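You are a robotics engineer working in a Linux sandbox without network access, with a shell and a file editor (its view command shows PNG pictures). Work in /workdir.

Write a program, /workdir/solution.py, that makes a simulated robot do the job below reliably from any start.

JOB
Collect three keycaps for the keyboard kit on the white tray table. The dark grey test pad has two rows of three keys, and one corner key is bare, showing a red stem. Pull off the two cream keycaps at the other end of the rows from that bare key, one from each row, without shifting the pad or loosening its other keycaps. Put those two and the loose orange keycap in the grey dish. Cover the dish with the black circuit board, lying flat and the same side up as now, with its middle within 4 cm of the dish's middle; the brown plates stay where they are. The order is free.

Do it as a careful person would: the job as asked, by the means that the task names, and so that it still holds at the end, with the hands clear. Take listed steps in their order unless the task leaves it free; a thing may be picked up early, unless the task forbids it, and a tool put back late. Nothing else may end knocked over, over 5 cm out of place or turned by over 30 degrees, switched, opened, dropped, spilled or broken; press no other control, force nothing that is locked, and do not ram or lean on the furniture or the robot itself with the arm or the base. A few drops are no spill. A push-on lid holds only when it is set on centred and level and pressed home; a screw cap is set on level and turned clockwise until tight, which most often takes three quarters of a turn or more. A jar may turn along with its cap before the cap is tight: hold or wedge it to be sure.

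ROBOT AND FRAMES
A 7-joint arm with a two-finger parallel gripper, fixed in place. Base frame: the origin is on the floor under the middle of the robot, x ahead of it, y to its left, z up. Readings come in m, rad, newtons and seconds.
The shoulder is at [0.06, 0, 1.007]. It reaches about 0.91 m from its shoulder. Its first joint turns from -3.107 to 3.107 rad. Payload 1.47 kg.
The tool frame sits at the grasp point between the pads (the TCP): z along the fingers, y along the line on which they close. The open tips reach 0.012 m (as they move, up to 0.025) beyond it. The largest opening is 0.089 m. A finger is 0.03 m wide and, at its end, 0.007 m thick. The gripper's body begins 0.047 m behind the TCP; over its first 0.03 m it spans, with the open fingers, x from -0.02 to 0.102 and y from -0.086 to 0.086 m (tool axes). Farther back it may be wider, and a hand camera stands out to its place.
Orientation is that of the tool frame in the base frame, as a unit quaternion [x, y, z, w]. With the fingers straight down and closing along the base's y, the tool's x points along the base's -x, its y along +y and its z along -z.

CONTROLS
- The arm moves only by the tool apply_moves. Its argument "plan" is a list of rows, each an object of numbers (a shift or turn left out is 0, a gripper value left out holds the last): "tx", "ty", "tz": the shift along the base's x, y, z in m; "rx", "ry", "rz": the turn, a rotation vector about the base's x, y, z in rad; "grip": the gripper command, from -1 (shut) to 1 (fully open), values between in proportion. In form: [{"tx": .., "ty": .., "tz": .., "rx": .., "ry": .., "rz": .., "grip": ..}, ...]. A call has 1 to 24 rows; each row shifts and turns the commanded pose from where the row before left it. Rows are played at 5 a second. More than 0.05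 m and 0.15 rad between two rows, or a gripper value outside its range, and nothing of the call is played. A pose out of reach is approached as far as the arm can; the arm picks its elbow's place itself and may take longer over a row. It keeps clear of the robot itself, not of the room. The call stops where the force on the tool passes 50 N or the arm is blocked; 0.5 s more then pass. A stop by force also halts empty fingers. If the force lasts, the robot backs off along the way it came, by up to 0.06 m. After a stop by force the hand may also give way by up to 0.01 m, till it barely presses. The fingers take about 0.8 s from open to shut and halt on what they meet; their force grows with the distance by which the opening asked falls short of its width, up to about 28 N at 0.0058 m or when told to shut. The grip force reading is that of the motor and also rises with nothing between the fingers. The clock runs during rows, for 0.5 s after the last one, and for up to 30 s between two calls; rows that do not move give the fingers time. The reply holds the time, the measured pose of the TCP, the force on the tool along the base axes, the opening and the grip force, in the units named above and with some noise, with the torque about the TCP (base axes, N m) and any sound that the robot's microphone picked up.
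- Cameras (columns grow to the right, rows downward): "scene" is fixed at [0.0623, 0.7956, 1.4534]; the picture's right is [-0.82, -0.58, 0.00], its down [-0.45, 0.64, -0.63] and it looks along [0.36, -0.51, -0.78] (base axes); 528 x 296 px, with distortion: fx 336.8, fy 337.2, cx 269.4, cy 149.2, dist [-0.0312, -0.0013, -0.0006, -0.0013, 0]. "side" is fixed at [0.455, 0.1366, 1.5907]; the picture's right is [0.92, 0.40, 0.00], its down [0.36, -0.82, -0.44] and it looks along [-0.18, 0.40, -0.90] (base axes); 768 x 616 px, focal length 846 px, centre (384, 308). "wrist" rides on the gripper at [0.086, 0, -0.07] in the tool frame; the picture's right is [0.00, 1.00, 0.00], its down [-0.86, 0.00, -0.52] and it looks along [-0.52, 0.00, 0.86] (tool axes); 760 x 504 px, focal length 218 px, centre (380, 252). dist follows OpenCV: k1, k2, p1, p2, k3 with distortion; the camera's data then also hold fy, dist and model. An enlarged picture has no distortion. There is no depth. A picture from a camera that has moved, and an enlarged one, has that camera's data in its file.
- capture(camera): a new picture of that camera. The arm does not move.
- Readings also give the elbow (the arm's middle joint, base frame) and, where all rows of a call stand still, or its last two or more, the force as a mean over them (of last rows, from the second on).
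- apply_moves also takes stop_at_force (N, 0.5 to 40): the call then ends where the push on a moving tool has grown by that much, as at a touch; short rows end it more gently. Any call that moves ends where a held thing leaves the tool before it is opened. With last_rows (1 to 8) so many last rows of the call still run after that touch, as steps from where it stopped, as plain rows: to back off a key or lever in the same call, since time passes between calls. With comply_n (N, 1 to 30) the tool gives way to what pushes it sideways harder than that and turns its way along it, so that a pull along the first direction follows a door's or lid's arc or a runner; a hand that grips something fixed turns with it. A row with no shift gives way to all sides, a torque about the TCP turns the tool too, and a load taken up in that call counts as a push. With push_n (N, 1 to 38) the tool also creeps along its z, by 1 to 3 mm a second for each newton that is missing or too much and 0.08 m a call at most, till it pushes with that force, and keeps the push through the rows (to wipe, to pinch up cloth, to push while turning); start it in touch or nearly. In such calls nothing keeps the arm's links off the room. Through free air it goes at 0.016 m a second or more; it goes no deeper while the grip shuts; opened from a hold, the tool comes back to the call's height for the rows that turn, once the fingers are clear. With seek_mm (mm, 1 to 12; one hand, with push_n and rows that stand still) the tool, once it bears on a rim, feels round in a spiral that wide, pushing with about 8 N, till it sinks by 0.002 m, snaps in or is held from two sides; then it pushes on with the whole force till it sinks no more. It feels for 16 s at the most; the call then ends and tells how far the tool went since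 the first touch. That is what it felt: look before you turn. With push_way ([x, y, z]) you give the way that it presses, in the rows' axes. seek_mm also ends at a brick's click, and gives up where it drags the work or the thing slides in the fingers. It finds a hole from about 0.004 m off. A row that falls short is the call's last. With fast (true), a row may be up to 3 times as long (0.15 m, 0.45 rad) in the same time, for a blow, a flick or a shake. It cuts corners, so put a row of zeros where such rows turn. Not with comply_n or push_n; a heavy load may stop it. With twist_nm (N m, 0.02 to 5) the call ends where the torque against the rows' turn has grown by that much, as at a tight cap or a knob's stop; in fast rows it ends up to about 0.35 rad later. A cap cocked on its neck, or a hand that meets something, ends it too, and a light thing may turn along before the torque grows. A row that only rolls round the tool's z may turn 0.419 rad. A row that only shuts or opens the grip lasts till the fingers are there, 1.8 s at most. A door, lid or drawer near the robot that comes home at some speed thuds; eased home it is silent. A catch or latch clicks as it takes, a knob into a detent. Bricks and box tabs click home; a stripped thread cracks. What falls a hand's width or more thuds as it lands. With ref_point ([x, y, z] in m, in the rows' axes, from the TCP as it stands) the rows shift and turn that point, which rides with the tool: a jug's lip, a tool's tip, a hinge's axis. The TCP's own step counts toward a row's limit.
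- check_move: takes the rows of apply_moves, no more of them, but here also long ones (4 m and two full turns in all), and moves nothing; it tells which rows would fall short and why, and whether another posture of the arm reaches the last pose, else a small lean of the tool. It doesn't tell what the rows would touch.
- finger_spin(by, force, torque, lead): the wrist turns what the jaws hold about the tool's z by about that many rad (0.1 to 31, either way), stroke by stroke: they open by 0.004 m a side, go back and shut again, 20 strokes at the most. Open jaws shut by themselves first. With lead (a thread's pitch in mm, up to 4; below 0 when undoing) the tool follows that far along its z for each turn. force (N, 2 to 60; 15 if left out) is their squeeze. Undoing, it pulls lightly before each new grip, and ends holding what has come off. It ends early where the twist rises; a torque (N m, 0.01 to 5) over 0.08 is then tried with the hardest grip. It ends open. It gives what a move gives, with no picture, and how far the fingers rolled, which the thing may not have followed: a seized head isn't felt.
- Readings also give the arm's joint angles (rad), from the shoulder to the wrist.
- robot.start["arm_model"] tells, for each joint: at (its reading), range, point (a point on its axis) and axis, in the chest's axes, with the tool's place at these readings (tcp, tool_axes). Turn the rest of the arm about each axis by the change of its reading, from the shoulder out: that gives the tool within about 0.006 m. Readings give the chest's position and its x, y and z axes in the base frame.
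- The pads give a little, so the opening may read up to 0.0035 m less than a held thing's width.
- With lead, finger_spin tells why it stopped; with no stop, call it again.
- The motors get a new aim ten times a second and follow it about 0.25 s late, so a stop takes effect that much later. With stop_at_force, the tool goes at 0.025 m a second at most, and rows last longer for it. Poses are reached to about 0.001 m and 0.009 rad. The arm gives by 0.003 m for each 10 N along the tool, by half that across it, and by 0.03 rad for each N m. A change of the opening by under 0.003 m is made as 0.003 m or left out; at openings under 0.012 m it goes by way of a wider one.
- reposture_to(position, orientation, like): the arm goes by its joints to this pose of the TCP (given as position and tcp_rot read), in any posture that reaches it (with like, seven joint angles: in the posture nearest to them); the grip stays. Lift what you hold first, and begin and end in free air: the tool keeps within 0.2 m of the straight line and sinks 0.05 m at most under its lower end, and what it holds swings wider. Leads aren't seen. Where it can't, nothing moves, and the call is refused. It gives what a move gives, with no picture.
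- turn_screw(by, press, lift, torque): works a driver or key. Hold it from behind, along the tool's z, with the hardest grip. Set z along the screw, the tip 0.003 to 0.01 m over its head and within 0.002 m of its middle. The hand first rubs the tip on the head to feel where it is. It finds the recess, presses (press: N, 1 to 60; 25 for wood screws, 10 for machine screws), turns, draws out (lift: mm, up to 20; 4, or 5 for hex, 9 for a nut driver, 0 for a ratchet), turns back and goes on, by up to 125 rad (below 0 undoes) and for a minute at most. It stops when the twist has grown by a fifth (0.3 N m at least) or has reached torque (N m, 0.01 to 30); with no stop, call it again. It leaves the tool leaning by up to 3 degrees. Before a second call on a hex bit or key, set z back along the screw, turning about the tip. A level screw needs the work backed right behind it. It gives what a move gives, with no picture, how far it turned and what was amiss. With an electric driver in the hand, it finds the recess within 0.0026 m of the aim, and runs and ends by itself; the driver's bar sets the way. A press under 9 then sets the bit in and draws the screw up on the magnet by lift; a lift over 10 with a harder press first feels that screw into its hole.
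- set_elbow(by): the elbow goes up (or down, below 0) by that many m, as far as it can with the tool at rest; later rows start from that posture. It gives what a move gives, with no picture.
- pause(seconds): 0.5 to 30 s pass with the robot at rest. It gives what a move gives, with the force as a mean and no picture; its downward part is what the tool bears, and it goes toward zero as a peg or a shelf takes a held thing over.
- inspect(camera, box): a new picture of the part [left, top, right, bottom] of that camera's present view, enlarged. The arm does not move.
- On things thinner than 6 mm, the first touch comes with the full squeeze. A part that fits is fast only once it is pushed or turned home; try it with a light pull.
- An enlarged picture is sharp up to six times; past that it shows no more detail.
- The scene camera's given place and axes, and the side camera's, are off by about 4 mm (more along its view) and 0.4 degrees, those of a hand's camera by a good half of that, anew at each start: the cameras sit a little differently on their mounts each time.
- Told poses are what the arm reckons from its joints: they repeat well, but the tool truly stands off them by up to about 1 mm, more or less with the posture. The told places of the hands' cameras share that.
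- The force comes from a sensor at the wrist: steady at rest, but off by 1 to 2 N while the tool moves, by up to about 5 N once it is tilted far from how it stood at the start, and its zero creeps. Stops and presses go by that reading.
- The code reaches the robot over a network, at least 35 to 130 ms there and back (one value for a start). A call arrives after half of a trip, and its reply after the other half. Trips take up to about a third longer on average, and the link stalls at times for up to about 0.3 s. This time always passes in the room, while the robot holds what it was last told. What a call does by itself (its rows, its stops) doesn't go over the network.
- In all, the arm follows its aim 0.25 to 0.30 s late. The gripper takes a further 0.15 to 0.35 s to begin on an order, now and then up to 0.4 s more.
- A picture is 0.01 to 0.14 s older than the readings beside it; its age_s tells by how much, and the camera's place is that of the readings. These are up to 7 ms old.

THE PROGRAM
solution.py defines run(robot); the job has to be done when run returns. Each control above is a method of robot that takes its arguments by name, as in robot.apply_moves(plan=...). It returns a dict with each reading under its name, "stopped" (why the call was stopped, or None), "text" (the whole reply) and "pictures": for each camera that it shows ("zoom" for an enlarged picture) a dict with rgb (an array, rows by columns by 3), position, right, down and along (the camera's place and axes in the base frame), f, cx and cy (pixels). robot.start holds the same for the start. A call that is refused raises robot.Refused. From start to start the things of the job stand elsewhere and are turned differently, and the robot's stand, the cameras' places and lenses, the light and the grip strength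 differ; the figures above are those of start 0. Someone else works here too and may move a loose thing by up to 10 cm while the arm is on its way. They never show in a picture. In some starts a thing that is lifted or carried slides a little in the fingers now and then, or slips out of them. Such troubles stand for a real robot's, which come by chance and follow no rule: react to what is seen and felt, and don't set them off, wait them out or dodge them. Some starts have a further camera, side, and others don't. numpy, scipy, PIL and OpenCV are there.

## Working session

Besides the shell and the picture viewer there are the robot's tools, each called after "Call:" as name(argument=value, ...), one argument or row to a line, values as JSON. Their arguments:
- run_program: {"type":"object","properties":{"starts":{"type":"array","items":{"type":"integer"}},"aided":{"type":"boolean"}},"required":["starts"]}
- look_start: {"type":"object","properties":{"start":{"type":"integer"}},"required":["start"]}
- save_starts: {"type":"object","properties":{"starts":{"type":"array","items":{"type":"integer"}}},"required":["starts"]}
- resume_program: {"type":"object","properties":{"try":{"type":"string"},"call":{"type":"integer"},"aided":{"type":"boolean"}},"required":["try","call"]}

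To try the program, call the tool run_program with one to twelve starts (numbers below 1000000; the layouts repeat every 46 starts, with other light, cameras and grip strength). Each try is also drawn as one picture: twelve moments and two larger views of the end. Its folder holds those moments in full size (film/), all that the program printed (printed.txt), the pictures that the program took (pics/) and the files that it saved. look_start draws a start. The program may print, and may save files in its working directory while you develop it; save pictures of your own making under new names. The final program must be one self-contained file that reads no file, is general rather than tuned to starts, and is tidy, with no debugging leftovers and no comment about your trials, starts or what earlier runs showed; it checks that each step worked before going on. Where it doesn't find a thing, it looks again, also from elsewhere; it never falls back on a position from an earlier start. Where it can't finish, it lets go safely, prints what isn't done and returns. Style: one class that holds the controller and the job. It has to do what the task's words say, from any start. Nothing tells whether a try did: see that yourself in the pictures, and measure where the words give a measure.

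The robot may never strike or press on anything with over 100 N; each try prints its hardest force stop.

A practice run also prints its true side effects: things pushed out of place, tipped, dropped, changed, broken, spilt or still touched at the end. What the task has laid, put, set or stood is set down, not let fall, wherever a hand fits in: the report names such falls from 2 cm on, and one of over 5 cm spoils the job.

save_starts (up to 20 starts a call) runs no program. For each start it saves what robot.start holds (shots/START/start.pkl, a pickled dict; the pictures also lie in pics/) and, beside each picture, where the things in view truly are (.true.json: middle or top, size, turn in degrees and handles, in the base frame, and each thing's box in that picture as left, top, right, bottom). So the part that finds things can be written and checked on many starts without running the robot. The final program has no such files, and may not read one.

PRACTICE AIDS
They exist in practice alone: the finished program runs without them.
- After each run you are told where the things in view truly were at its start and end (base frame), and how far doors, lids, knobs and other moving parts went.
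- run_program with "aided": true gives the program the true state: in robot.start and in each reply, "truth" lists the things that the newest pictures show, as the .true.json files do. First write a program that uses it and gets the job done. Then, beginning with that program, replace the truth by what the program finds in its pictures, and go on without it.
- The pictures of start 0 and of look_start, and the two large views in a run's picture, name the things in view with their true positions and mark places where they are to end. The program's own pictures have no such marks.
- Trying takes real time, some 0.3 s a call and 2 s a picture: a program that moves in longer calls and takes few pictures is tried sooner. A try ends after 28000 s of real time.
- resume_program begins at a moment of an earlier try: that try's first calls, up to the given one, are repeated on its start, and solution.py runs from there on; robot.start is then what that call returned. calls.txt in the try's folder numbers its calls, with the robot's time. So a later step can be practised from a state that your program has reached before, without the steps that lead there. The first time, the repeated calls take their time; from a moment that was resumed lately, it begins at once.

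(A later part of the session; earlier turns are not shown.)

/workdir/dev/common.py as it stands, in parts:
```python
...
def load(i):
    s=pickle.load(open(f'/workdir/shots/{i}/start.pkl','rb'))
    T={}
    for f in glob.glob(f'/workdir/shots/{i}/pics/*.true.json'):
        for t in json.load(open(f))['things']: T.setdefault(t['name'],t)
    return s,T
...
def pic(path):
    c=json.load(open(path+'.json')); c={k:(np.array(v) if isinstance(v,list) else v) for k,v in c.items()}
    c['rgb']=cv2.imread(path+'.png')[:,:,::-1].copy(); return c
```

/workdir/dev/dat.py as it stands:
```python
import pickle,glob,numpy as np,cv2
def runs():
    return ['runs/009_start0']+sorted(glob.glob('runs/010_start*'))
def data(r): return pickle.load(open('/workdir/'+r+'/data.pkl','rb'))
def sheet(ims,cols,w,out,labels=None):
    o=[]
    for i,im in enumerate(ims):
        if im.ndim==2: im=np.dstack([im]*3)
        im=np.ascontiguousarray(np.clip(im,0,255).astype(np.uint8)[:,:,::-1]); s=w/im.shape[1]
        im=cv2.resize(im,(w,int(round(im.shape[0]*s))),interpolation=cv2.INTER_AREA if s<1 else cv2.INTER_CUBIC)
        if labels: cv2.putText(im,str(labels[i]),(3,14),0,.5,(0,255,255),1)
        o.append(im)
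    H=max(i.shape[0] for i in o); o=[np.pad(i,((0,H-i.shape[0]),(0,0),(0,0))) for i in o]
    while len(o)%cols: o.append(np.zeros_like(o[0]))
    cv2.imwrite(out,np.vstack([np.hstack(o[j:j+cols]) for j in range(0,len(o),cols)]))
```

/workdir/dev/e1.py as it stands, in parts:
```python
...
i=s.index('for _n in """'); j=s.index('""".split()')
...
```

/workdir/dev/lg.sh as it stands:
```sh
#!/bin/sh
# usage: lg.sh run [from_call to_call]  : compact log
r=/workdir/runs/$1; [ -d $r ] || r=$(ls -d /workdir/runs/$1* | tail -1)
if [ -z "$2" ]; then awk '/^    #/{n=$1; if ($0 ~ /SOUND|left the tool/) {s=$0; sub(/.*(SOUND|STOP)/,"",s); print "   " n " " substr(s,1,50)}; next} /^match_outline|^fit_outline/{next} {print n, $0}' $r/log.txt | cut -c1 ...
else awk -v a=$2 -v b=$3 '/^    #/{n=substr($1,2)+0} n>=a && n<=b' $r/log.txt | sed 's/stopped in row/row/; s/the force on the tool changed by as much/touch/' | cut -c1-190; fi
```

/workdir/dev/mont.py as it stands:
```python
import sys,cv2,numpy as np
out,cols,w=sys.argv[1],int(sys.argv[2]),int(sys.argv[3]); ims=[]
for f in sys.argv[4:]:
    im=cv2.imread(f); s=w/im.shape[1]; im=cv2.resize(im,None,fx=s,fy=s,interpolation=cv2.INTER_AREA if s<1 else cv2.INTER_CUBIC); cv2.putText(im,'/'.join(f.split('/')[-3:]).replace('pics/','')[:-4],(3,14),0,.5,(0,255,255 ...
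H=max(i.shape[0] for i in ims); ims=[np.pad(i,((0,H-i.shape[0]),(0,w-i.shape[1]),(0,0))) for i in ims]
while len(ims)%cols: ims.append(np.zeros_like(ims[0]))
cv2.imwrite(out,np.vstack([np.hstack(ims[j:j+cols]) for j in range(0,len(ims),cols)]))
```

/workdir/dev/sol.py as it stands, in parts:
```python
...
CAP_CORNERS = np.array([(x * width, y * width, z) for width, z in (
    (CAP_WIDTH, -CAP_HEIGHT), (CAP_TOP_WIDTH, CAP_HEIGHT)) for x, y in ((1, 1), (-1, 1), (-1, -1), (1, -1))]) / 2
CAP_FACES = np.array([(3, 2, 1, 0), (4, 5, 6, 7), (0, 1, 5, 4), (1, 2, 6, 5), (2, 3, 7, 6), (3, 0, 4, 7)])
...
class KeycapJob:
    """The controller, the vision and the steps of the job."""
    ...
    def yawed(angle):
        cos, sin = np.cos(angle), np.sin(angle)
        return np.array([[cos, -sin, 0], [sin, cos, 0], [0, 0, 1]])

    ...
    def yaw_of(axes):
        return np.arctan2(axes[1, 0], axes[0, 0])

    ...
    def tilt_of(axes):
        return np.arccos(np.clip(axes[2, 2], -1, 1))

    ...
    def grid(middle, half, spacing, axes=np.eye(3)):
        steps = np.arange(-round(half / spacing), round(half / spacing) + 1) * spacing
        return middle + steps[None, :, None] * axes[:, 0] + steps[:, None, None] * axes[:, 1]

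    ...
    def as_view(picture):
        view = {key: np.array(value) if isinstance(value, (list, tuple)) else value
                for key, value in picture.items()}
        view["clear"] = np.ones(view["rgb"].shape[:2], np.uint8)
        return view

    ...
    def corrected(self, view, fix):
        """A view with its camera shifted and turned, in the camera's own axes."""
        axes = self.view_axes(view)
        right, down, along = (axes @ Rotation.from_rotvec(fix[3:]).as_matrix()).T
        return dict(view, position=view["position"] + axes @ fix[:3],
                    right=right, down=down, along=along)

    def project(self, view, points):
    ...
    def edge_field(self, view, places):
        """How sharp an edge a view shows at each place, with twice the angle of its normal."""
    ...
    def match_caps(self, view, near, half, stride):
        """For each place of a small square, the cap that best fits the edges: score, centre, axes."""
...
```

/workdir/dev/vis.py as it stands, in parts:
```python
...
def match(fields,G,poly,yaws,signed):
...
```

```bash
cd /workdir/runs/062_start7/pics; python3 /workdir/dev/mont.py /workdir/dev/m.png 3 420 169_zoom.png 173_zoom.png 184_zoom.png 180_zoom.png 195_zoom.png 206_zoom.png; cat /workdir/dev/common.py; cat /workdir/dev/off.py | head -40; cat 173_zoom.json
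```

```text
import json,pickle,glob,os,numpy as np,cv2
def load(i):
    s=pickle.load(open(f'/workdir/shots/{i}/start.pkl','rb'))
    T={}
    for f in glob.glob(f'/workdir/shots/{i}/pics/*.true.json'):
        for t in json.load(open(f))['things']: T.setdefault(t['name'],t)
    return s,T
def project(c,P):
    P=np.atleast_2d(P)-np.array(c['position']); z=P@np.array(c['along']); x=P@np.array(c['right'])/z; y=P@np.array(c['down'])/z
    if 'dist' in c:
        k1,k2,p1,p2,k3=c['dist']; r=x*x+y*y; g=1+k1*r+k2*r*r+k3*r**3
        x,y=x*g+2*p1*x*y+p2*(r+2*x*x), y*g+p1*(r+2*y*y)+2*p2*x*y
    return np.stack([c['f']*x+c['cx'],c.get('fy',c['f'])*y+c['cy']],1),z
def ortho(c,x0,x1,y0,y1,z,res):
    xs=np.arange(x0,x1,res); ys=np.arange(y1,y0,-res); X,Y=np.meshgrid(xs,ys)
    uv,d=project(c,np.stack([X.ravel(),Y.ravel(),np.full(X.size,z)],1)); uv[d<0.01]=-10
    m=uv.reshape(*X.shape,2).astype(np.float32)
    return cv2.remap(c['rgb'],m[...,0]-.5,m[...,1]-.5,cv2.INTER_CUBIC)
def pic(path):
    c=json.load(open(path+'.json')); c={k:(np.array(v) if isinstance(v,list) else v) for k,v in c.items()}
    c['rgb']=cv2.imread(path+'.png')[:,:,::-1].copy(); return c
import sys,time,types; sys.path.insert(0,'/workdir/dev')
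from dat import *
from common import load,pic
from sol import *
np.set_printoptions(suppress=True,precision=4,linewidth=200)
def job(i=0):
    s,T=load(i); return KeycapJob(types.SimpleNamespace(start=s))
{"position": [0.4517, 0.5171, 0.8855], "right": [0.0028, 1.0, -0.0043], "down": [0.8544, -0.0002, 0.5196], "along": [0.5196, -0.0051, -0.8544], "f": 815.7, "cx": 156.0, "cy": 392.0, "age_s": 0.11}
```

View /workdir/dev/m.png

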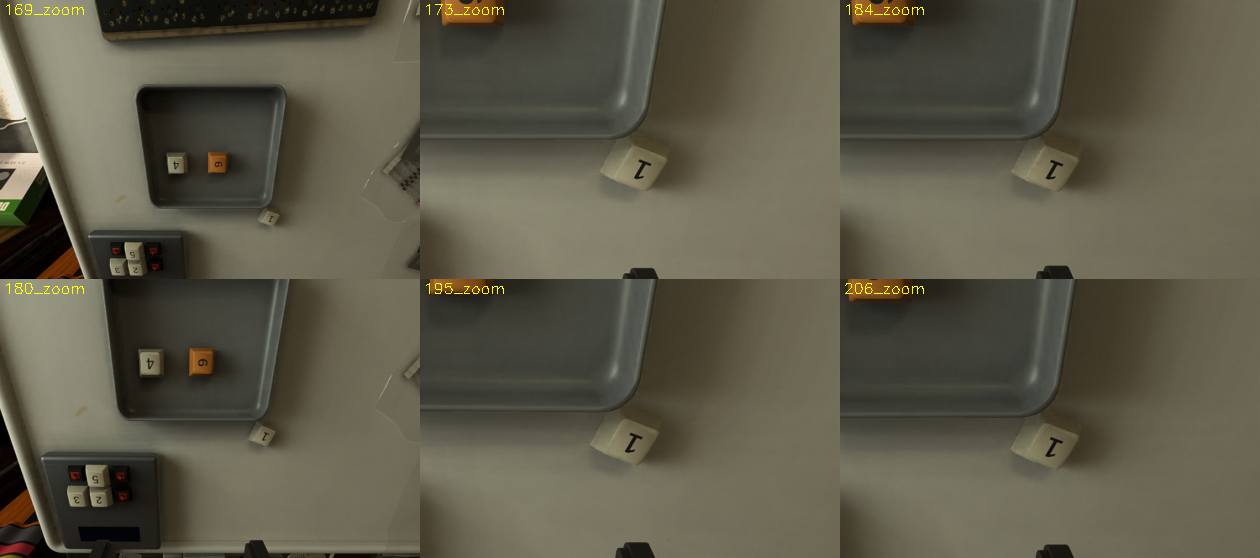

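```bash
cd /workdir/dev; cat dat.py | head -40; cat > off2.py <<'E'
import sys,time,types,pickle; sys.path.insert(0,'/workdir/dev')
from common import load,pic
from sol import *
np.set_printoptions(suppress=True,precision=4,linewidth=200)
def job(run,call):
    s,T=load(0); j=KeycapJob(types.SimpleNamespace(start=s))
    S=pickle.load(open(f'/workdir/runs/{run}/states.pkl','rb')); n=max(k for k in S if k<=call)
    j.__dict__.update(pickle.loads(S[n])); return j
def view(j,run,name):
    return j.corrected(j.as_view(pic(f'/workdir/runs/{run}/pics/{name}')),j.camera_fix)
def draw(j,v,centre,axes,col=(0,255,0),img=None):
    img=v['rgb'].copy() if img is None else img
    P=j.project(v,centre+CAP_CORNERS@axes.T)
    for f in CAP_FACES:
        for k in range(4): cv2.line(img,tuple((P[f[k-1]]*16).astype(int)),tuple((P[f[k]]*16).astype(int)),col,1,cv2.LINE_AA,4)
    return img
E
cat > t6.py <<'E'
from off2 import *
run='062_start7'; j=job(run,144); print(j.camera_fix, j.level)
v=view(j,run,'173_zoom'); near=np.array([0.5161,0.5578,0.7446])
m=sorted(j.match_caps(v,near,0.012,0.0015),key=lambda m:-m[0])[:5]
for s,c,a in m: print(s,c,np.degrees(j.yaw_of(a)),np.degrees(j.tilt_of(a)))
img=draw(j,v,np.array([0.517,0.561,0.7445]),j.yawed(np.radians(-111)))
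img2=draw(j,v,m[0][1],m[0][2],(255,0,0))
f=j.edge_field(v,j.grid(np.array([0.517,0.561,0.746]),0.025,0.0005))
e=cv2.resize((np.abs(f)*255).astype(np.uint8),(500,500),interpolation=cv2.INTER_NEAREST)
crop=lambda i: cv2.resize(i[200:400,300:500],(500,500),interpolation=cv2.INTER_CUBIC)
cv2.imwrite('m.png',np.hstack([crop(img),crop(img2),np.dstack([e]*3)])[:,:,::-1])
E
python3 t6.py
```

```text
import pickle,glob,numpy as np,cv2
def runs():
    return ['runs/009_start0']+sorted(glob.glob('runs/010_start*'))
def data(r): return pickle.load(open('/workdir/'+r+'/data.pkl','rb'))
def sheet(ims,cols,w,out,labels=None):
    o=[]
    for i,im in enumerate(ims):
        if im.ndim==2: im=np.dstack([im]*3)
        im=np.ascontiguousarray(np.clip(im,0,255).astype(np.uint8)[:,:,::-1]); s=w/im.shape[1]
        im=cv2.resize(im,(w,int(round(im.shape[0]*s))),interpolation=cv2.INTER_AREA if s<1 else cv2.INTER_CUBIC)
        if labels: cv2.putText(im,str(labels[i]),(3,14),0,.5,(0,255,255),1)
        o.append(im)
    H=max(i.shape[0] for i in o); o=[np.pad(i,((0,H-i.shape[0]),(0,0),(0,0))) for i in o]
    while len(o)%cols: o.append(np.zeros_like(o[0]))
    cv2.imwrite(out,np.vstack([np.hstack(o[j:j+cols]) for j in range(0,len(o),cols)]))
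[ 0.0002  0.0014 -0.0005  0.0068 -0.0012 -0.0014] 0.7400846067756903
0.5237154760168057 [0.5131 0.5593 0.7489] 163.1066053508691 150.0
0.5064654293510035 [0.5116 0.5593 0.7485] 163.0104301343436 150.0
0.49979429373556417 [0.5131 0.5608 0.7489] 163.1066053508691 150.0
0.4791710837861596 [0.5146 0.5593 0.7446] 50.00000000000001 180.0
0.45671667546772543 [0.5146 0.5608 0.7501] 77.16079844670504 125.00000000000001
```

View /workdir/dev/m.png

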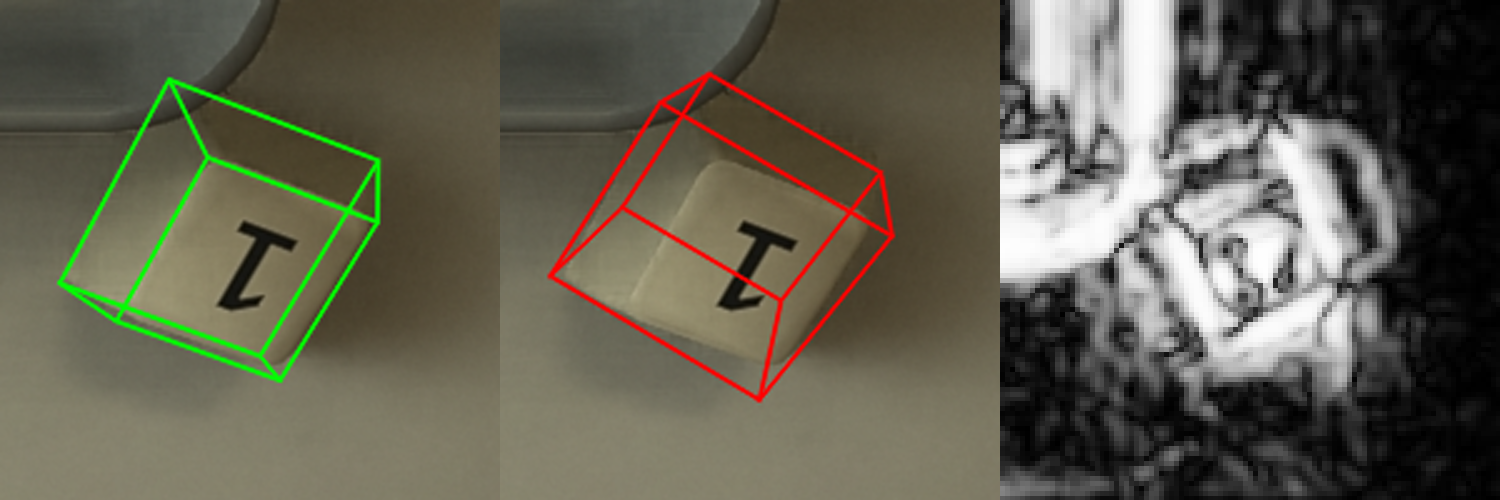

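```bash
cd /workdir; sh dev/lg.sh 062_start41 | awk 'NR>24' | grep -v "touch_down\|red_area\|track_pad -> True\|keycap two\|find_dish -> True" | cut -c1-130 | head -150
```

```text
#44 capped_ends -> ([-0.019, -0.0095],[-0.019, 0.0095])
#50 lower_to_keys -> [0.5057, 0.4603, 0.7561]
   #53  pop, pop
#53       TRUTH keycap four ([0.514, 0.471, 0.766], 100.0, 3)
#53       TRUTH keycap one ([0.495, 0.467, 0.766], 102.0, 3)
#55       TRUTH keycap four ([0.514, 0.469, 0.767], 100.0, 4)
#55       TRUTH keycap one ([0.495, 0.466, 0.767], 102.0, 5)
#55       TRUTH six-key test pad ([0.476, 0.483, 0.754], 100.0, 3)
#55       TRUTH keycap five ([0.511, 0.488, 0.768], 100.0, 3)
#56       TRUTH keycap four ([0.514, 0.469, 0.767], 100.0, 0)
#56       TRUTH keycap one ([0.495, 0.466, 0.767], 100.0, 0)
#56       TRUTH six-key test pad ([0.476, 0.482, 0.751], 100.0, 0)
#56       TRUTH keycap five ([0.511, 0.488, 0.765], 100.0, 0)
#58 loosen_caps -> None
#62 capped_ends -> ([-0.019, -0.0095],[-0.019, 0.0095])
#62 choose_key -> [-0.019, 0.0095]
#67 lower_to_keys -> [0.4986, 0.4578, 0.765]
#71       TRUTH keycap four ([0.514, 0.47, 0.765], 99.0, 2)
#71 pinch_cap -> True
#72       TRUTH keycap four ([0.515, 0.47, 0.767], 98.0, 2)
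#72       TRUTH keycap one ([0.496, 0.467, 0.769], 101.0, 1)
#74       TRUTH keycap four ([0.514, 0.47, 0.765], 99.0, 2)
#74       TRUTH keycap one ([0.496, 0.467, 0.767], 101.0, 1)
#74 draw_cap_off -> False
#76       TRUTH keycap four ([0.514, 0.47, 0.767], 98.0, 0)
#76 pull_cap -> False
#80 track_dish -> 0.0000
#80 spot_caps -> ()
#82 capped_ends -> ([-0.019, -0.0095],[-0.019, 0.0095])
#82 spot_caps -> ()
#88 lower_to_keys -> [0.5072, 0.4609, 0.7561]
#91       TRUTH keycap four ([0.515, 0.47, 0.767], 100.0, 4)
#91       TRUTH six-key test pad ([0.477, 0.484, 0.751], 98.0, 0)
#93       TRUTH keycap one ([0.496, 0.466, 0.768], 102.0, 3)
#93       TRUTH six-key test pad ([0.477, 0.484, 0.753], 98.0, 2)
#93       TRUTH keycap five ([0.512, 0.488, 0.767], 98.0, 2)
#94       TRUTH keycap four ([0.515, 0.469, 0.767], 100.0, 0)
#94       TRUTH keycap one ([0.496, 0.466, 0.767], 100.0, 0)
#94       TRUTH six-key test pad ([0.477, 0.483, 0.751], 98.0, 0)
#94       TRUTH keycap five ([0.512, 0.488, 0.765], 98.0, 0)
#96 loosen_caps -> None
#100 track_pad -> False
#102 spot_pad -> ([0.5, 0.4823, 0.7699],A(102.0,tilt 0.0))
#104 spot_pad -> None
#112 fit_pad -> (95e-6,([0.5024, 0.4862, 0.7674],A(97.8,tilt 0.9)),[0.0002, -0.0006, 0.0017, 0.0028, -0.0013, -0.0007])
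#118 measure_pad -> True
#122 capped_ends -> ([-0.019, -0.0095],[-0.019, 0.0095])
#122 spot_caps -> ()
#128 lower_to_keys -> [0.5062, 0.4596, 0.7561]
#131       TRUTH keycap four ([0.515, 0.469, 0.768], 97.0, 10)
#131       TRUTH keycap one ([0.496, 0.466, 0.767], 99.0, 6)
#133       TRUTH keycap four ([0.515, 0.468, 0.77], 97.0, 10)
#133       TRUTH keycap one ([0.496, 0.465, 0.769], 99.0, 7)
#133       TRUTH six-key test pad ([0.478, 0.483, 0.754], 98.0, 3)
#133       TRUTH keycap five ([0.512, 0.487, 0.768], 98.0, 3)
#134       TRUTH keycap four ([0.515, 0.468, 0.767], 97.0, 0)
#134       TRUTH keycap one ([0.496, 0.465, 0.767], 97.0, 0)
#134       TRUTH six-key test pad ([0.478, 0.482, 0.751], 98.0, 0)
#134       TRUTH keycap five ([0.512, 0.487, 0.765], 98.0, 0)
#136 loosen_caps -> None
#140 capped_ends -> ([-0.019, -0.0095],[-0.019, 0.0095])
#140 spot_caps -> ()
#146 lower_to_keys -> [0.5069, 0.4587, 0.7561]
#149       TRUTH keycap four ([0.515, 0.468, 0.767], 97.0, 2)
#149       TRUTH keycap one ([0.496, 0.466, 0.767], 98.0, 2)
#151       TRUTH keycap one ([0.497, 0.465, 0.768], 99.0, 4)
#151       TRUTH six-key test pad ([0.478, 0.482, 0.753], 97.0, 3)
#151       TRUTH keycap five ([0.513, 0.486, 0.768], 97.0, 3)
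#152       TRUTH keycap four ([0.515, 0.467, 0.767], 97.0, 0)
#152       TRUTH keycap one ([0.496, 0.465, 0.767], 97.0, 0)
#152       TRUTH six-key test pad ([0.478, 0.482, 0.751], 96.0, 0)
#152       TRUTH keycap five ([0.513, 0.486, 0.765], 96.0, 0)
#154 loosen_caps -> None
#158 capped_ends -> ([-0.019, -0.0095],[-0.019, 0.0095])
#158 spot_caps -> ()
#158 choose_key -> [-0.019, 0.0095]
#163 lower_to_keys -> [0.4994, 0.4562, 0.765]
#167       TRUTH keycap four ([0.516, 0.467, 0.765], 96.0, 0)
#167 pinch_cap -> True
#170       TRUTH keycap four ([0.516, 0.467, 0.767], 97.0, 0)
#170       TRUTH keycap one ([0.5, 0.465, 0.773], 97.0, 1)
#171 draw_cap_off -> True
#172       TRUTH keycap one ([0.501, 0.453, 0.785], 97.0, 1)
#173       TRUTH keycap one ([0.502, 0.453, 0.785], 98.0, 28)
#173 pull_cap -> True
#173 plan_release -> ([0.3604, 0.4768, 0.7579],A(-90.0,tilt 0.0))
#174       TRUTH keycap one ([0.503, 0.453, 0.801], 98.0, 28)
#175       TRUTH keycap one ([0.362, 0.485, 0.801], 90.0, 28)
#175 carry -> True
#176 track_dish -> 0.0015
#177       TRUTH keycap one ([0.363, 0.485, 0.755], 90.0, 28)
#178       TRUTH keycap one ([0.362, 0.486, 0.752], 90.0, 28)
#179       TRUTH keycap one ([0.36, 0.486, 0.748], 90.0, 0)
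#180 put_in_dish -> True
#184 track_dish -> 0.0030
#184 spot_caps -> ((0.9072,[0.3589, 0.4873, 0.7484],A(0.0,tilt 180.0)))
#186 capped_ends -> ([-0.019, -0.0095])
#186 spot_caps -> ((0.6578,[0.4978, 0.4692, 0.7652],A(0.0,tilt 180.0)))
#189 measure_cap -> ([0.4973, 0.4667, 0.7653],A(0.0,tilt 180.0))
#189 pick_cap -> False
#191 track_dish -> 0.0000
#191 spot_caps -> ((0.8757,[0.3589, 0.4873, 0.7484],A(0.0,tilt 180.0)))
#193 capped_ends -> ([-0.019, -0.0095])
#193 spot_caps -> ()
#198 lower_to_keys -> [0.5078, 0.458, 0.7561]
#203       TRUTH keycap four ([0.515, 0.467, 0.768], 96.0, 3)
#204       TRUTH keycap four ([0.515, 0.467, 0.767], 97.0, 0)
#206 loosen_caps -> None
#210 capped_ends -> ([-0.019, -0.0095])
#210 spot_caps -> ()
#216 lower_to_keys -> [0.5074, 0.4578, 0.7561]
#220       TRUTH keycap four ([0.515, 0.467, 0.767], 97.0, 2)
#221       TRUTH six-key test pad ([0.478, 0.481, 0.753], 97.0, 2)
#221       TRUTH keycap five ([0.513, 0.485, 0.767], 97.0, 2)
#222       TRUTH keycap four ([0.515, 0.466, 0.767], 98.0, 0)
#222       TRUTH six-key test pad ([0.478, 0.481, 0.751], 97.0, 0)
#222       TRUTH keycap five ([0.513, 0.485, 0.765], 97.0, 0)
#224 loosen_caps -> None
#228 capped_ends -> ([-0.019, -0.0095])
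#228 spot_caps -> ((0.6515,[0.4967, 0.4679, 0.7686],A(-168.0,tilt 102.0)))
#231 measure_cap -> ([0.4962, 0.4664, 0.7652],A(5.0,tilt 180.0))
#231 pick_cap -> False
#233 track_dish -> 0.0015
#233 spot_caps -> ((0.8852,[0.3589, 0.4873, 0.7484],A(0.0,tilt 180.0)))
#235 capped_ends -> ([-0.019, -0.0095])
#235 spot_caps -> ()
#240 lower_to_keys -> [0.5071, 0.4572, 0.7561]
#243       TRUTH keycap four ([0.514, 0.466, 0.767], 97.0, 2)
#246       TRUTH keycap four ([0.514, 0.465, 0.767], 97.0, 0)
#248 loosen_caps -> None
#252 capped_ends -> ([-0.019, -0.0095])
#252 spot_caps -> ()
#252 choose_key -> [-0.019, -0.0095]
#258 lower_to_keys -> [0.5157, 0.4575, 0.7646]
#260 pinch_cap -> True
#261       TRUTH keycap four ([0.515, 0.466, 0.77], 98.0, 0)
#263       TRUTH keycap four ([0.515, 0.465, 0.773], 98.0, 0)
#264 draw_cap_off -> True
#265       TRUTH keycap four ([0.517, 0.453, 0.783], 98.0, 0)
#266 pull_cap -> True
#266 plan_release -> ([0.3604, 0.5248, 0.7579],A(-90.0,tilt 0.0))
#267       TRUTH keycap four ([0.516, 0.454, 0.8], 98.0, 1)
#268       TRUTH keycap four ([0.36, 0.534, 0.799], 90.0, 1)
#268 carry -> True
#269 track_dish -> 0.0021
#270       TRUTH keycap four ([0.361, 0.534, 0.753], 90.0, 1)
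#271       TRUTH keycap four ([0.361, 0.534, 0.749], 90.0, 1)
#273 put_in_dish -> True
#277 track_dish -> 0.0034
#277 spot_caps -> ((0.8956,[0.3589, 0.4873, 0.7484],A(0.0,tilt 180.0)),(0.8819,[0.3604, 0.5323, 0.7484],A(0.0,tilt 180.0)))
```

```bash
cd /workdir; sh dev/lg.sh 062_start41 48 77 | grep -v TRUTH; for r in 060_start* 062_start*; do :; done; cd runs; grep -c "draw_cap_off -> False" 060_*/log.txt 062_*/log.txt | grep -v ":0"
```

```text
    #48 apply3 t83 p[0.5063, 0.4596, 0.7979] F[-0.1, 0.0, -0.1] M[0.0, -0.03, 0.01] w0.0431 g0 j7 -1.17
    #49 apply2 t84 p[0.5053, 0.4601, 0.7981] F[-0.1, 0.1, -0.1] M[-0.01, -0.02, -0.01] w0.0431 g0 j7 -1.18
    #50 pause t85 p[0.5054, 0.4603, 0.7983] F[-0.09, 0.04, -0.07] M[-0.03, 0.0, -0.01] w0.0431 g0 j7 -1.18
lower_to_keys -> [0.5057, 0.4603, 0.7561]
    #51 apply8 t87 p[0.5052, 0.46, 0.7823] F[0.0, -0.2, -0.2] M[0.03, 0.01, 0.0] w0.0431 g0 j7 -1.18
    #52 apply12 t90 p[0.5055, 0.4603, 0.7799] F[-0.1, -0.2, 0.8] M[0.0, 0.0, -0.01] w0.0431 g0 j7 -1.18 STOP row 9: touch a
touch_down -> 0.0003
    #53 apply2 t91 p[0.5055, 0.4608, 0.7802] F[-0.48, 0.25, 1.06] M[-0.11, -0.1, 0.01] w0.0365 g23 j7 -1.18 SOUND pop, pop
    #54 apply3 t92 p[0.5055, 0.4609, 0.7802] F[-4.0, -0.5, 8.4] M[-0.31, -0.06, -0.01] w0.0365 g22 j7 -1.18
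    #55 apply3 t94 p[0.5058, 0.4589, 0.7813] F[-4.3, -1.5, 9.1] M[-0.37, 0.0, 0.04] w0.0365 g22 j7 -1.22
    #56 apply2 t96 p[0.506, 0.4582, 0.7812] F[-0.01, 0.17, 0.09] M[0.02, 0.01, 0.0] w0.0431 g0 j7 -1.22
    #57 apply5 t98 p[0.5063, 0.4568, 0.8013] F[-0.1, -0.1, -0.1] M[0.02, -0.02, -0.01] w0.0431 g0 j7 -1.22
    #58 apply2 t99 p[0.5062, 0.4567, 0.8062] F[0.0, -0.1, 0.0] M[0.03, 0.0, -0.01] w0.0431 g0 j7 -1.21
loosen_caps -> None
    #59 apply2 t100 p[0.5063, 0.4565, 0.8244] F[-0.2, 0.0, -0.4] M[-0.01, -0.02, -0.01] w0.0431 g0 j7 -1.20
    #60 apply2 t101 p[0.5061, 0.4564, 0.8251] F[-0.09, -0.11, 0.0] M[0.01, -0.02, -0.01] w0.0600 g0 j7 -1.20
    #61 apply2 t102 p[0.5068, 0.4526, 0.8493] F[-0.2, -0.1, 0.0] M[0.02, -0.04, 0.0] w0.0604 g0 j7 -1.15
    #62 inspect {'camera': 'wrist', 'box': [309, 124, 450, 261]}
track_pad -> True
red_area -> 0.0000
red_area -> 0.0000
capped_ends -> ([-0.019, -0.0095],[-0.019, 0.0095])
choose_key -> [-0.019, 0.0095]
    #63 apply2 t105 p[0.5069, 0.4525, 0.8493] F[-0.2, -0.06, 0.02] M[0.01, -0.05, 0.0] w0.0232 g0 j7 -1.15
    #64 apply5 t106 p[0.4752, 0.4536, 0.808] F[-0.1, -0.1, 0.2] M[0.04, -0.03, 0.04] w0.0232 g0 j7 -0.86
    #65 inspect {'camera': 'wrist', 'box': [324, 152, 454, 292]}
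track_pad -> True
    #66 apply3 t108 p[0.4832, 0.4547, 0.7956] F[-0.3, -0.2, 0.0] M[0.05, -0.07, 0.03] w0.0232 g0 j7 -0.86
    #67 pause t109 p[0.483, 0.4547, 0.7957] F[-0.34, -0.12, 0.14] M[0.04, -0.07, 0.03] w0.0232 g0 j7 -0.86
lower_to_keys -> [0.4986, 0.4578, 0.765]
    #68 apply3 t110 p[0.4851, 0.4552, 0.7903] F[-0.4, -0.2, 0.2] M[0.04, -0.07, 0.04] w0.0232 g0 j7 -0.86
    #69 apply16 t113 p[0.4881, 0.4555, 0.7862] F[-0.6, -0.2, 0.5] M[0.04, -0.04, 0.04] w0.0232 g0 j7 -0.87 STOP row 11: touch 
touch_down -> -0.0011
    #70 apply1 t114 p[0.4882, 0.4555, 0.7862] F[-2.1, -1.2, 2.4] M[-0.04, -0.01, 0.03] w0.0236 g1 j7 -0.87
    #71 apply2 t116 p[0.4863, 0.456, 0.7847] F[-3.56, -1.14, 1.53] M[0.04, 0.03, 0.08] w0.0181 g18 j7 -0.87
pinch_cap -> True
    #72 apply2 t117 p[0.4863, 0.4559, 0.7869] F[-3.4, -1.2, -0.8] M[-0.03, 0.09, 0.04] w0.0181 g18 j7 -0.87
    #73 pause t118 p[0.4862, 0.456, 0.7871] F[-3.32, -1.53, -0.85] M[0.01, 0.02, 0.05] w0.0181 g18 j7 -0.87
    #74 apply3 t119 p[0.4863, 0.4559, 0.7856] F[-4.3, -1.0, 0.9] M[0.01, 0.03, 0.06] w0.0181 g18 j7 -0.87
draw_cap_off -> False
    #75 apply2 t121 p[0.4863, 0.4558, 0.786] F[-0.27, -0.22, 0.62] M[0.03, -0.08, 0.03] w0.0232 g0 j7 -0.87
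    #76 apply5 t123 p[0.4769, 0.4537, 0.8078] F[-0.2, -0.3, 0.2] M[0.06, -0.06, 0.04] w0.0228 g0 j7 -0.85
pull_cap -> False
    #77 apply2 t124 p[0.4765, 0.4539, 0.8255] F[-0.3, -0.1, 0.2] M[0.04, -0.06, 0.04] w0.0228 g0 j7 -0.84
062_start41/log.txt:1
```

```bash
cd /workdir/runs; cat > ../dev/draws.py <<'E'
import glob,re,numpy as np,sys
for f in sorted(glob.glob('/workdir/runs/0[3-9]*/log.txt')):
    L=open(f).read().split('\n'); free=None; rows=[]; on=False
    for i,l in enumerate(L):
        m=re.match(r'\s+#\d+ pause.*F\[(.*?)\]',l)
        if m:
            F=np.array(eval(m.group(1)))
            if on: rows.append(F-free)
            else: free=F
        if l.startswith('pinch_cap -> True'): on=True; rows=[]
        if l.startswith('draw_cap_off') and on:
            on=False
            if rows and (min(r[2] for r in rows)<-0.45 or 'False' in l): print(f.split('/')[-2],l[15:],[np.round(r,2).tolist() for r in rows])
E
python3 ../dev/draws.py; grep -h -c "draw_cap_off" 0[3-9]*/log.txt | paste -sd+ | bc; cd ..; sh dev/lg.sh 062_start0 | grep -v "touch_down\|red_area\|track_pad -> True\|keycap two\|keycap five\|find_dish -> True" | cut -c1-120 | sed -n 22,75p
```

```text
051_start41  True [[-2.91, 0.34, -0.87], [-0.01, 0.05, -0.03]]
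052_start2  True [[-0.45, -0.22, -0.55], [-0.16, -0.14, -0.48]]
052_start28  True [[0.07, -0.05, -0.62], [0.05, -0.06, -0.22]]
060_start31  True [[0.02, -0.12, -0.31], [0.13, -0.14, -0.54]]
062_start28  True [[0.19, -0.12, -0.56], [-0.27, -0.56, -0.05]]
062_start41  False [[-2.98, -1.41, -0.99]]
062_start41  True [[-2.77, 0.02, -0.71], [-0.38, -0.1, 0.06]]
062_start45  True [[0.03, -0.08, -0.68], [-0.11, 0.06, -0.7]]
#58 capped_ends -> ([-0.019, -0.0095],[-0.019, 0.0095])
#64 lower_to_keys -> [0.4748, 0.502, 0.7575]
   #67  pop, pop
#67       TRUTH keycap four ([0.466, 0.493, 0.767], -78.0, 11)
#67       TRUTH keycap one ([0.484, 0.497, 0.769], -77.0, 1)
#68       TRUTH keycap four ([0.466, 0.493, 0.768], -78.0, 14)
#69       TRUTH keycap one ([0.485, 0.498, 0.77], -77.0, 3)
   #70  snap
#70       TRUTH keycap four ([0.466, 0.493, 0.768], -78.0, 6)
#70       TRUTH keycap one ([0.485, 0.497, 0.769], -78.0, 6)
#72 loosen_caps -> None
#76 capped_ends -> ([-0.019, -0.0095],[-0.019, 0.0095])
#81 lower_to_keys -> [0.4755, 0.5019, 0.7576]
   #84  pop
#84       TRUTH keycap four ([0.466, 0.492, 0.768], -78.0, 10)
#84       TRUTH keycap one ([0.484, 0.497, 0.769], -77.0, 1)
#86       TRUTH keycap four ([0.466, 0.494, 0.77], -78.0, 10)
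#86       TRUTH keycap one ([0.485, 0.498, 0.77], -78.0, 3)
#86       TRUTH six-key test pad ([0.506, 0.483, 0.759], -78.0, 7)
   #87  snap
#87       TRUTH keycap four ([0.466, 0.493, 0.768], -77.0, 6)
#87       TRUTH keycap one ([0.485, 0.497, 0.769], -78.0, 6)
#87       TRUTH six-key test pad ([0.506, 0.482, 0.757], -78.0, 6)
#89 loosen_caps -> None
#93 capped_ends -> ([-0.019, -0.0095],[-0.019, 0.0095])
#93 choose_key -> [-0.019, -0.0095]
#99 lower_to_keys -> [0.4667, 0.5008, 0.7654]
#103 pinch_cap -> True
#104       TRUTH keycap four ([0.468, 0.493, 0.771], -77.0, 6)
#106       TRUTH keycap four ([0.467, 0.493, 0.775], -77.0, 6)
#107 draw_cap_off -> True
#108       TRUTH keycap four ([0.464, 0.505, 0.787], -77.0, 6)
#109       TRUTH keycap four ([0.467, 0.505, 0.789], -78.0, 29)
#109 pull_cap -> True
#109 plan_release -> ([0.4005, 0.4806, 0.758],A(87.0,tilt 0.0))
#110       TRUTH keycap four ([0.4, 0.473, 0.787], -93.0, 29)
#110 carry -> True
#111 track_dish -> 0.0030
#112       TRUTH keycap four ([0.401, 0.473, 0.754], -93.0, 29)
#113       TRUTH keycap four ([0.401, 0.473, 0.752], -93.0, 29)
#114       TRUTH keycap four ([0.398, 0.473, 0.748], -93.0, 0)
#115 put_in_dish -> True
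#119 track_dish -> 0.0030
#119 spot_caps -> ((0.8947,[0.3988, 0.472, 0.7485],A(85.0,tilt 180.0)))
#121 capped_ends -> ([-0.019, 0.0095])
#126 lower_to_keys -> [0.4762, 0.502, 0.7577]
   #129  pop
#129       TRUTH keycap one ([0.485, 0.497, 0.769], -78.0, 1)
#131       TRUTH keycap one ([0.486, 0.498, 0.771], -77.0, 3)
#132       TRUTH keycap one ([0.486, 0.497, 0.77], -78.0, 6)
#134 loosen_caps -> None
#138 capped_ends -> ([-0.019, 0.0095])
#138 choose_key -> [-0.019, 0.0095]
#143 lower_to_keys -> [0.4847, 0.5041, 0.7674]bash: bc: command not found
```

```bash
cd /workdir; sh dev/lg.sh 062_start26 | grep -v "touch_down\|red_area\|track_pad -> True\|keycap two\|keycap five\|find_dish -> True" | cut -c1-140 | awk '{n=substr($1,2)+0} n>=104' | head -110
```

```text
#107 track_dish -> 0.0000
#107 spot_caps -> ((0.8710,[0.4389, 0.5804, 0.7527],A(-89.0,tilt 150.0)))
#109 capped_ends -> ()
#111 spot_orange -> [0.4675, 0.4634, 0.7463]
#114 measure_cap -> ([0.466, 0.4584, 0.7448],A(50.0,tilt 0.0))
#114 plan_grasp -> ([0.466, 0.4584, 0.7448],A(140.0,tilt 0.0),0.0260)
#118 measure_cap -> ([0.469, 0.4579, 0.7487],A(139.0,tilt 150.0))
#124       TRUTH orange keycap ([0.465, 0.461, 0.745], -130.0, 2)
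#125       TRUTH orange keycap ([0.465, 0.461, 0.784], -130.0, 2)
#125 pick_cap -> True
#125 plan_release -> ([0.4299, 0.6134, 0.7583],A(90.0,tilt 0.0))
#126       TRUTH orange keycap ([0.429, 0.615, 0.783], 179.0, 2)
#126 carry -> True
#127 track_dish -> 0.0051
#128       TRUTH orange keycap ([0.43, 0.616, 0.755], 179.0, 2)
#129       TRUTH orange keycap ([0.43, 0.615, 0.749], 179.0, 2)
#130       TRUTH orange keycap ([0.43, 0.615, 0.748], 180.0, 0)
#131 put_in_dish -> True
#135 track_dish -> 0.0050
#135 spot_caps -> ((0.8991,[0.4359, 0.5759, 0.7488],A(0.0,tilt 180.0)),(0.8467,[0.4284, 0.6119, 0.7527],A(-175.3,tilt 150.0)))
#137 spot_orange -> [0.4289, 0.6159, 0.7463]
#139 spot_caps -> ((0.9653,[0.5041, 0.5229, 0.7448],A(0.0,tilt 180.0)))
#144 measure_cap -> ([0.5041, 0.5224, 0.7448],A(0.0,tilt 180.0))
#144 plan_grasp -> ([0.5001, 0.5224, 0.7448],A(180.0,tilt 0.0),0.0260)
#144 plan_nudge -> (0.0080,A(88.0,tilt 0.0))
#150       TRUTH keycap four ([0.429, 0.58, 0.748], -2.0, 0)
#150       TRUTH orange keycap ([0.422, 0.616, 0.748], 178.0, 0)
#150       TRUTH grey test dish ([0.436, 0.601, 0.749], -92.0, 0)
#156 track_dish -> 0.0076
#156 spot_caps -> ((0.9126,[0.4239, 0.6164, 0.7488],A(85.0,tilt 180.0)),(0.8585,[0.4314, 0.5804, 0.7517],A(0.0,tilt 150.0)))
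#156 pick_cap -> False
#158 track_dish -> 0.0015
#158 spot_caps -> ((0.8953,[0.4239, 0.6149, 0.7488],A(0.0,tilt 180.0)),(0.8622,[0.4299, 0.5804, 0.7517],A(0.0,tilt 150.0)))
#160 spot_orange -> [0.4208, 0.6167, 0.7463]
#162 spot_caps -> ((0.9615,[0.5042, 0.522, 0.7448],A(0.0,tilt 180.0)))
#167 measure_cap -> ([0.5042, 0.5225, 0.7448],A(0.0,tilt 180.0))
#167 plan_grasp -> ([0.5002, 0.5225, 0.7448],A(180.0,tilt 0.0),0.0260)
#171 measure_cap -> ([0.5042, 0.5225, 0.7448],A(85.0,tilt 180.0))
#177       TRUTH keycap one ([0.502, 0.522, 0.745], 180.0, 176)
#178       TRUTH keycap one ([0.503, 0.522, 0.785], 180.0, 176)
#178 pick_cap -> True
#178 plan_release -> ([0.459, 0.575, 0.7583],A(178.0,tilt 0.0))
#179       TRUTH keycap one ([0.461, 0.574, 0.787], 177.0, 150)
#179 carry -> True
#180 track_dish -> 0.0015
#181       TRUTH keycap one ([0.461, 0.573, 0.758], 177.0, 149)
#182       TRUTH keycap one ([0.462, 0.574, 0.751], 177.0, 149)
#183       TRUTH keycap one ([0.461, 0.572, 0.748], 178.0, 180)
#184 put_in_dish -> True
#188 track_dish -> 0.0015
#188 spot_caps -> ((0.9803,[0.4629, 0.5714, 0.7488],A(85.0,tilt 180.0)),(0.9196,[0.4254, 0.6134, 0.7488],A(0.0,tilt 180.0)),(0.9014,[0.4314,
#192 measure_board -> (view,([0.3364, 0.5656, 0.7478],A(92.1,tilt 0.6)))
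#192 plan_pinch -> (0.0030,0.0760,-0.0349,0.0029)
#195 track_dish -> 0.0015
#203 lift_board -> False
#210 measure_board -> (view,([0.3362, 0.5657, 0.7477],A(92.2,tilt 0.7)))
#210 track_dish -> 0.0021
#210 dish_is_covered -> False
#210 track_plates -> ([0.3362, 0.5656, 0.7478],A(92.1,tilt 0.4))
#210 plan_pinch -> (0.0150,0.0760,-0.0349,0.0029)
#213 track_dish -> 0.0021
#221 lift_board -> False
#228 measure_board -> (view,([0.3364, 0.5659, 0.7478],A(92.1,tilt 0.6)))
#228 track_dish -> 0.0021
#228 dish_is_covered -> False
#228 track_plates -> ([0.3362, 0.5656, 0.7478],A(92.1,tilt 0.4))
#228 plan_pinch -> (0.0190,0.0760,-0.0349,0.0029)
#231 track_dish -> 0.0021
#240       TRUTH keycap four ([0.402, 0.583, 0.748], -1.0, 0)
#240       TRUTH keycap one ([0.418, 0.574, 0.748], 172.0, 180)
#240       TRUTH orange keycap ([0.404, 0.619, 0.748], 179.0, 0)
#240       TRUTH black circuit board ([0.344, 0.569, 0.747], -91.0, 0)
#240       TRUTH grey test dish ([0.437, 0.603, 0.749], -91.0, 0)
#240       TRUTH brown stepped plate ([0.344, 0.567, 0.744], -91.0, 0)
#241 lift_board -> False
#249 measure_board -> (view,([0.3434, 0.5668, 0.7478],A(91.2,tilt 0.7)))
#249 track_dish -> 0.0030
#249 dish_is_covered -> False
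#249 track_plates -> ([0.3362, 0.5656, 0.7478],A(92.1,tilt 0.4))
#249 plan_pinch -> (-0.0700,0.0377,0.0698,0.0029)
#252 track_dish -> None
#257       TRUTH black circuit board ([0.341, 0.57, 0.747], -91.0, 0)
#257       TRUTH brown stepped plate ([0.34, 0.568, 0.744], -93.0, 0)
#257 lift_board -> False
#264 measure_board -> (view,([0.3396, 0.5672, 0.7477],A(90.6,tilt 0.4)))
#264 track_dish -> 0.0032
#264 dish_is_covered -> False
#264 track_plates -> ([0.3362, 0.5656, 0.7478],A(92.1,tilt 0.4))
#264 plan_pinch -> (-0.0970,0.0185,0.0000,0.0016)
#267 track_dish -> None
#273       TRUTH black circuit board ([0.342, 0.57, 0.764], -93.0, 0)
#273 lift_board -> True
#275 track_dish -> 0.0060
#276       TRUTH black circuit board ([0.342, 0.57, 0.767], -93.0, 0)
#277       TRUTH black circuit board ([0.449, 0.606, 0.769], -93.0, 0)
#277 carry_board -> True
#278 track_dish -> None
#279       TRUTH black circuit board ([0.449, 0.606, 0.76], -93.0, 1)
#280 lay_board -> None
#287 measure_board -> (view,([0.449, 0.6046, 0.7597],A(88.8,tilt 0.6)))
#287 track_dish -> 0.0077
#287 dish_is_covered -> True
```

```bash
cd /workdir; sh dev/lg.sh 062_start26 192 204; sh dev/lg.sh 062_start26 228 258
```

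```text
    #192 inspect {'camera': 'wrist', 'box': [172, 0, 486, 311]}
measure_board -> (view,([0.3364, 0.5656, 0.7478],A(92.1,tilt 0.6)))
plan_pinch -> (0.0030,0.0760,-0.0349,0.0029)
    #193 apply3 t320 p[0.3368, 0.5689, 0.8253] F[0.4, 0.3, 0.2] M[-0.04, 0.06, 0.01] w0.0595 g0 j7 2.42
    #194 apply2 t321 p[0.3362, 0.5682, 0.7943] F[0.2, 0.2, 0.2] M[-0.03, 0.04, 0.01] w0.0595 g0 j7 2.40
    #195 capture {'camera': 'wrist'}
track_dish -> 0.0015
    #196 apply3 t322 p[0.3362, 0.5686, 0.7766] F[0.5, 0.1, 0.6] M[-0.01, 0.08, 0.01] w0.0595 g0 j7 2.40
    #197 apply2 t323 p[0.3362, 0.5684, 0.7721] F[0.4, 0.0, 0.3] M[-0.01, 0.07, 0.01] w0.0595 g0 j7 2.40
    #198 apply16 t326 p[0.3363, 0.5688, 0.7689] F[0.1, 0.0, 1.3] M[-0.01, 0.01, 0.01] w0.0600 g0 j7 2.40 STOP row 11: touch 
touch_down -> 0.0002
    #199 apply1 t327 p[0.3364, 0.5687, 0.7725] F[0.1, 0.1, 0.1] M[-0.01, 0.03, 0.01] w0.0595 g0 j7 2.40
    #200 apply2 t328 p[0.3363, 0.5686, 0.7725] F[0.33, 0.14, 0.17] M[-0.03, 0.04, 0.01] w0.0887 g0 j7 2.40
    #201 apply4 t330 p[0.3326, 0.5693, 0.766] F[0.1, 0.3, 0.4] M[-0.05, 0.01, 0.02] w0.0887 g0 j7 2.43
    #202 apply2 t331 p[0.3324, 0.5683, 0.7651] F[0.2, 0.3, 0.1] M[-0.05, 0.03, 0.02] w0.0887 g0 j7 2.42
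    #203 apply9 t333 p[0.3329, 0.5682, 0.7607] F[0.3, 0.1, 1.2] M[-0.03, 0.03, 0.01] w0.0887 g0 j7 2.42 STOP row 9: touch a
lift_board -> False
    #204 apply7 t335 p[0.333, 0.5681, 0.7861] F[0.3, 0.2, 0.1] M[-0.03, 0.05, 0.02] w0.0887 g0 j7 2.43
    #228 inspect {'camera': 'wrist', 'box': [272, 0, 591, 311]}
measure_board -> (view,([0.3364, 0.5659, 0.7478],A(92.1,tilt 0.6)))
track_dish -> 0.0021
dish_is_covered -> False
track_plates -> ([0.3362, 0.5656, 0.7478],A(92.1,tilt 0.4))
plan_pinch -> (0.0190,0.0760,-0.0349,0.0029)
    #229 apply3 t367 p[0.3354, 0.5841, 0.8251] F[0.4, 0.0, 0.2] M[0.0, 0.07, 0.01] w0.0595 g0 j7 2.46
    #230 apply2 t368 p[0.3355, 0.5845, 0.7931] F[0.3, 0.1, 0.3] M[-0.02, 0.05, 0.02] w0.0600 g0 j7 2.44
    #231 capture {'camera': 'wrist'}
track_dish -> 0.0021
    #232 apply3 t369 p[0.3357, 0.586, 0.7779] F[0.3, -0.1, 0.5] M[0.01, 0.05, 0.01] w0.0600 g0 j7 2.44
    #233 apply3 t370 p[0.3356, 0.5858, 0.772] F[0.2, 0.2, 0.6] M[-0.05, 0.04, 0.02] w0.0595 g0 j7 2.43
    #234 apply16 t373 p[0.3365, 0.5858, 0.7687] F[0.4, 0.5, 1.2] M[-0.06, 0.08, 0.02] w0.0600 g0 j7 2.42 STOP row 11: touch 
touch_down -> 23e-6
    #235 apply1 t374 p[0.3362, 0.5858, 0.7727] F[0.2, -0.2, 0.2] M[0.01, 0.03, 0.01] w0.0600 g0 j7 2.42
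    #236 apply2 t376 p[0.3362, 0.5858, 0.7727] F[0.24, 0.08, 0.29] M[-0.03, 0.03, 0.01] w0.0887 g0 j7 2.42
    #237 apply4 t377 p[0.3314, 0.5851, 0.7649] F[0.1, 0.2, 0.5] M[-0.03, 0.03, 0.01] w0.0887 g0 j7 2.44
    #238 apply2 t378 p[0.3324, 0.5847, 0.765] F[0.4, 0.2, 0.5] M[-0.03, 0.06, 0.02] w0.0887 g0 j7 2.44
    #239 apply9 t380 p[0.3327, 0.5846, 0.76] F[0.5, 0.8, 2.8] M[-0.01, -0.1, 0.05] w0.0887 g0 j7 2.44
    #240 apply2 t382 p[0.3344, 0.5868, 0.7643] F[0.09, 0.04, 6.94] M[-0.08, -0.26, -0.02] w0.0693 g4 j7 2.45
      TRUTH keycap four ([0.402, 0.583, 0.748], -1.0, 0)
      TRUTH keycap one ([0.418, 0.574, 0.748], 172.0, 180)
      TRUTH orange keycap ([0.404, 0.619, 0.748], 179.0, 0)
      TRUTH black circuit board ([0.344, 0.569, 0.747], -91.0, 0)
      TRUTH grey test dish ([0.437, 0.603, 0.749], -91.0, 0)
      TRUTH brown stepped plate ([0.344, 0.567, 0.744], -91.0, 0)
    #241 apply2 t384 p[0.3338, 0.5867, 0.7651] F[0.23, 0.12, 0.39] M[-0.03, 0.03, 0.01] w0.0887 g0 j7 2.45
lift_board -> False
    #242 apply7 t386 p[0.3324, 0.5844, 0.784] F[0.2, 0.3, 0.2] M[-0.05, 0.04, 0.0] w0.0887 g0 j7 2.45
    #243 apply3 t388 p[0.3339, 0.5867, 0.7896] F[0.0, 0.4, 0.2] M[-0.07, 0.0, 0.01] w0.0887 g0 j7 2.46
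    #244 apply2 t389 p[0.3344, 0.5869, 0.8254] F[0.2, 0.3, 0.3] M[-0.05, 0.03, 0.01] w0.0887 g0 j7 2.47
    #245 apply2 t390 p[0.3345, 0.5869, 0.8255] F[0.15, 0.22, 0.27] M[-0.04, 0.04, 0.02] w0.0600 g0 j7 2.47
    #246 apply3 t392 p[0.295, 0.5844, 0.8675] F[0.2, 0.1, 0.4] M[-0.03, 0.04, 0.01] w0.0600 g0 j7 2.51
    #247 inspect {'camera': 'wrist', 'box': [168, 0, 485, 310]}
    #248 apply4 t393 p[0.3756, 0.5875, 0.8674] F[0.0, 0.0, 0.4] M[-0.01, 0.0, 0.0] w0.0600 g0 j7 2.42
    #249 inspect {'camera': 'wrist', 'box': [274, 0, 592, 311]}
measure_board -> (view,([0.3434, 0.5668, 0.7478],A(91.2,tilt 0.7)))
track_dish -> 0.0030
dish_is_covered -> False
track_plates -> ([0.3362, 0.5656, 0.7478],A(92.1,tilt 0.4))
plan_pinch -> (-0.0700,0.0377,0.0698,0.0029)
    #250 apply4 t396 p[0.3639, 0.497, 0.8261] F[0.5, 0.4, 0.0] M[-0.07, 0.08, 0.01] w0.0600 g0 j7 2.32
    #251 apply2 t397 p[0.3643, 0.4969, 0.793] F[0.2, 0.1, 0.0] M[-0.03, 0.03, 0.01] w0.0600 g0 j7 2.30
    #252 capture {'camera': 'wrist'}
track_dish -> None
    #253 apply2 t399 p[0.3642, 0.4969, 0.7931] F[0.21, 0.13, 0.33] M[0.0, 0.02, 0.01] w0.0460 g0 j7 2.31
    #254 apply7 t401 p[0.3667, 0.4981, 0.7766] F[0.2, -0.2, 0.4] M[0.02, 0.03, 0.01] w0.0460 g0 j7 2.25
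    #255 apply2 t402 p[0.3665, 0.4973, 0.7766] F[0.4, 0.1, 0.0] M[-0.01, 0.06, 0.01] w0.0460 g0 j7 2.25
    #256 apply15 t405 p[0.3654, 0.4974, 0.7696] F[0.1, -0.1, 1.2] M[-0.01, 0.05, 0.01] w0.0460 g0 j7 2.24 STOP row 13: touch 
    #257 apply2 t407 p[0.3659, 0.4976, 0.7716] F[0.51, -0.13, 2.25] M[-0.02, 0.02, 0.0] w0.0300 g1 j7 2.24
      TRUTH black circuit board ([0.341, 0.57, 0.747], -91.0, 0)
      TRUTH brown stepped plate ([0.34, 0.568, 0.744], -93.0, 0)
lift_board -> False
    #258 apply7 t409 p[0.366, 0.4968, 0.7951] F[0.3, 0.4, 0.2] M[-0.06, 0.04, 0.01] w0.0300 g0 j7 2.26
```

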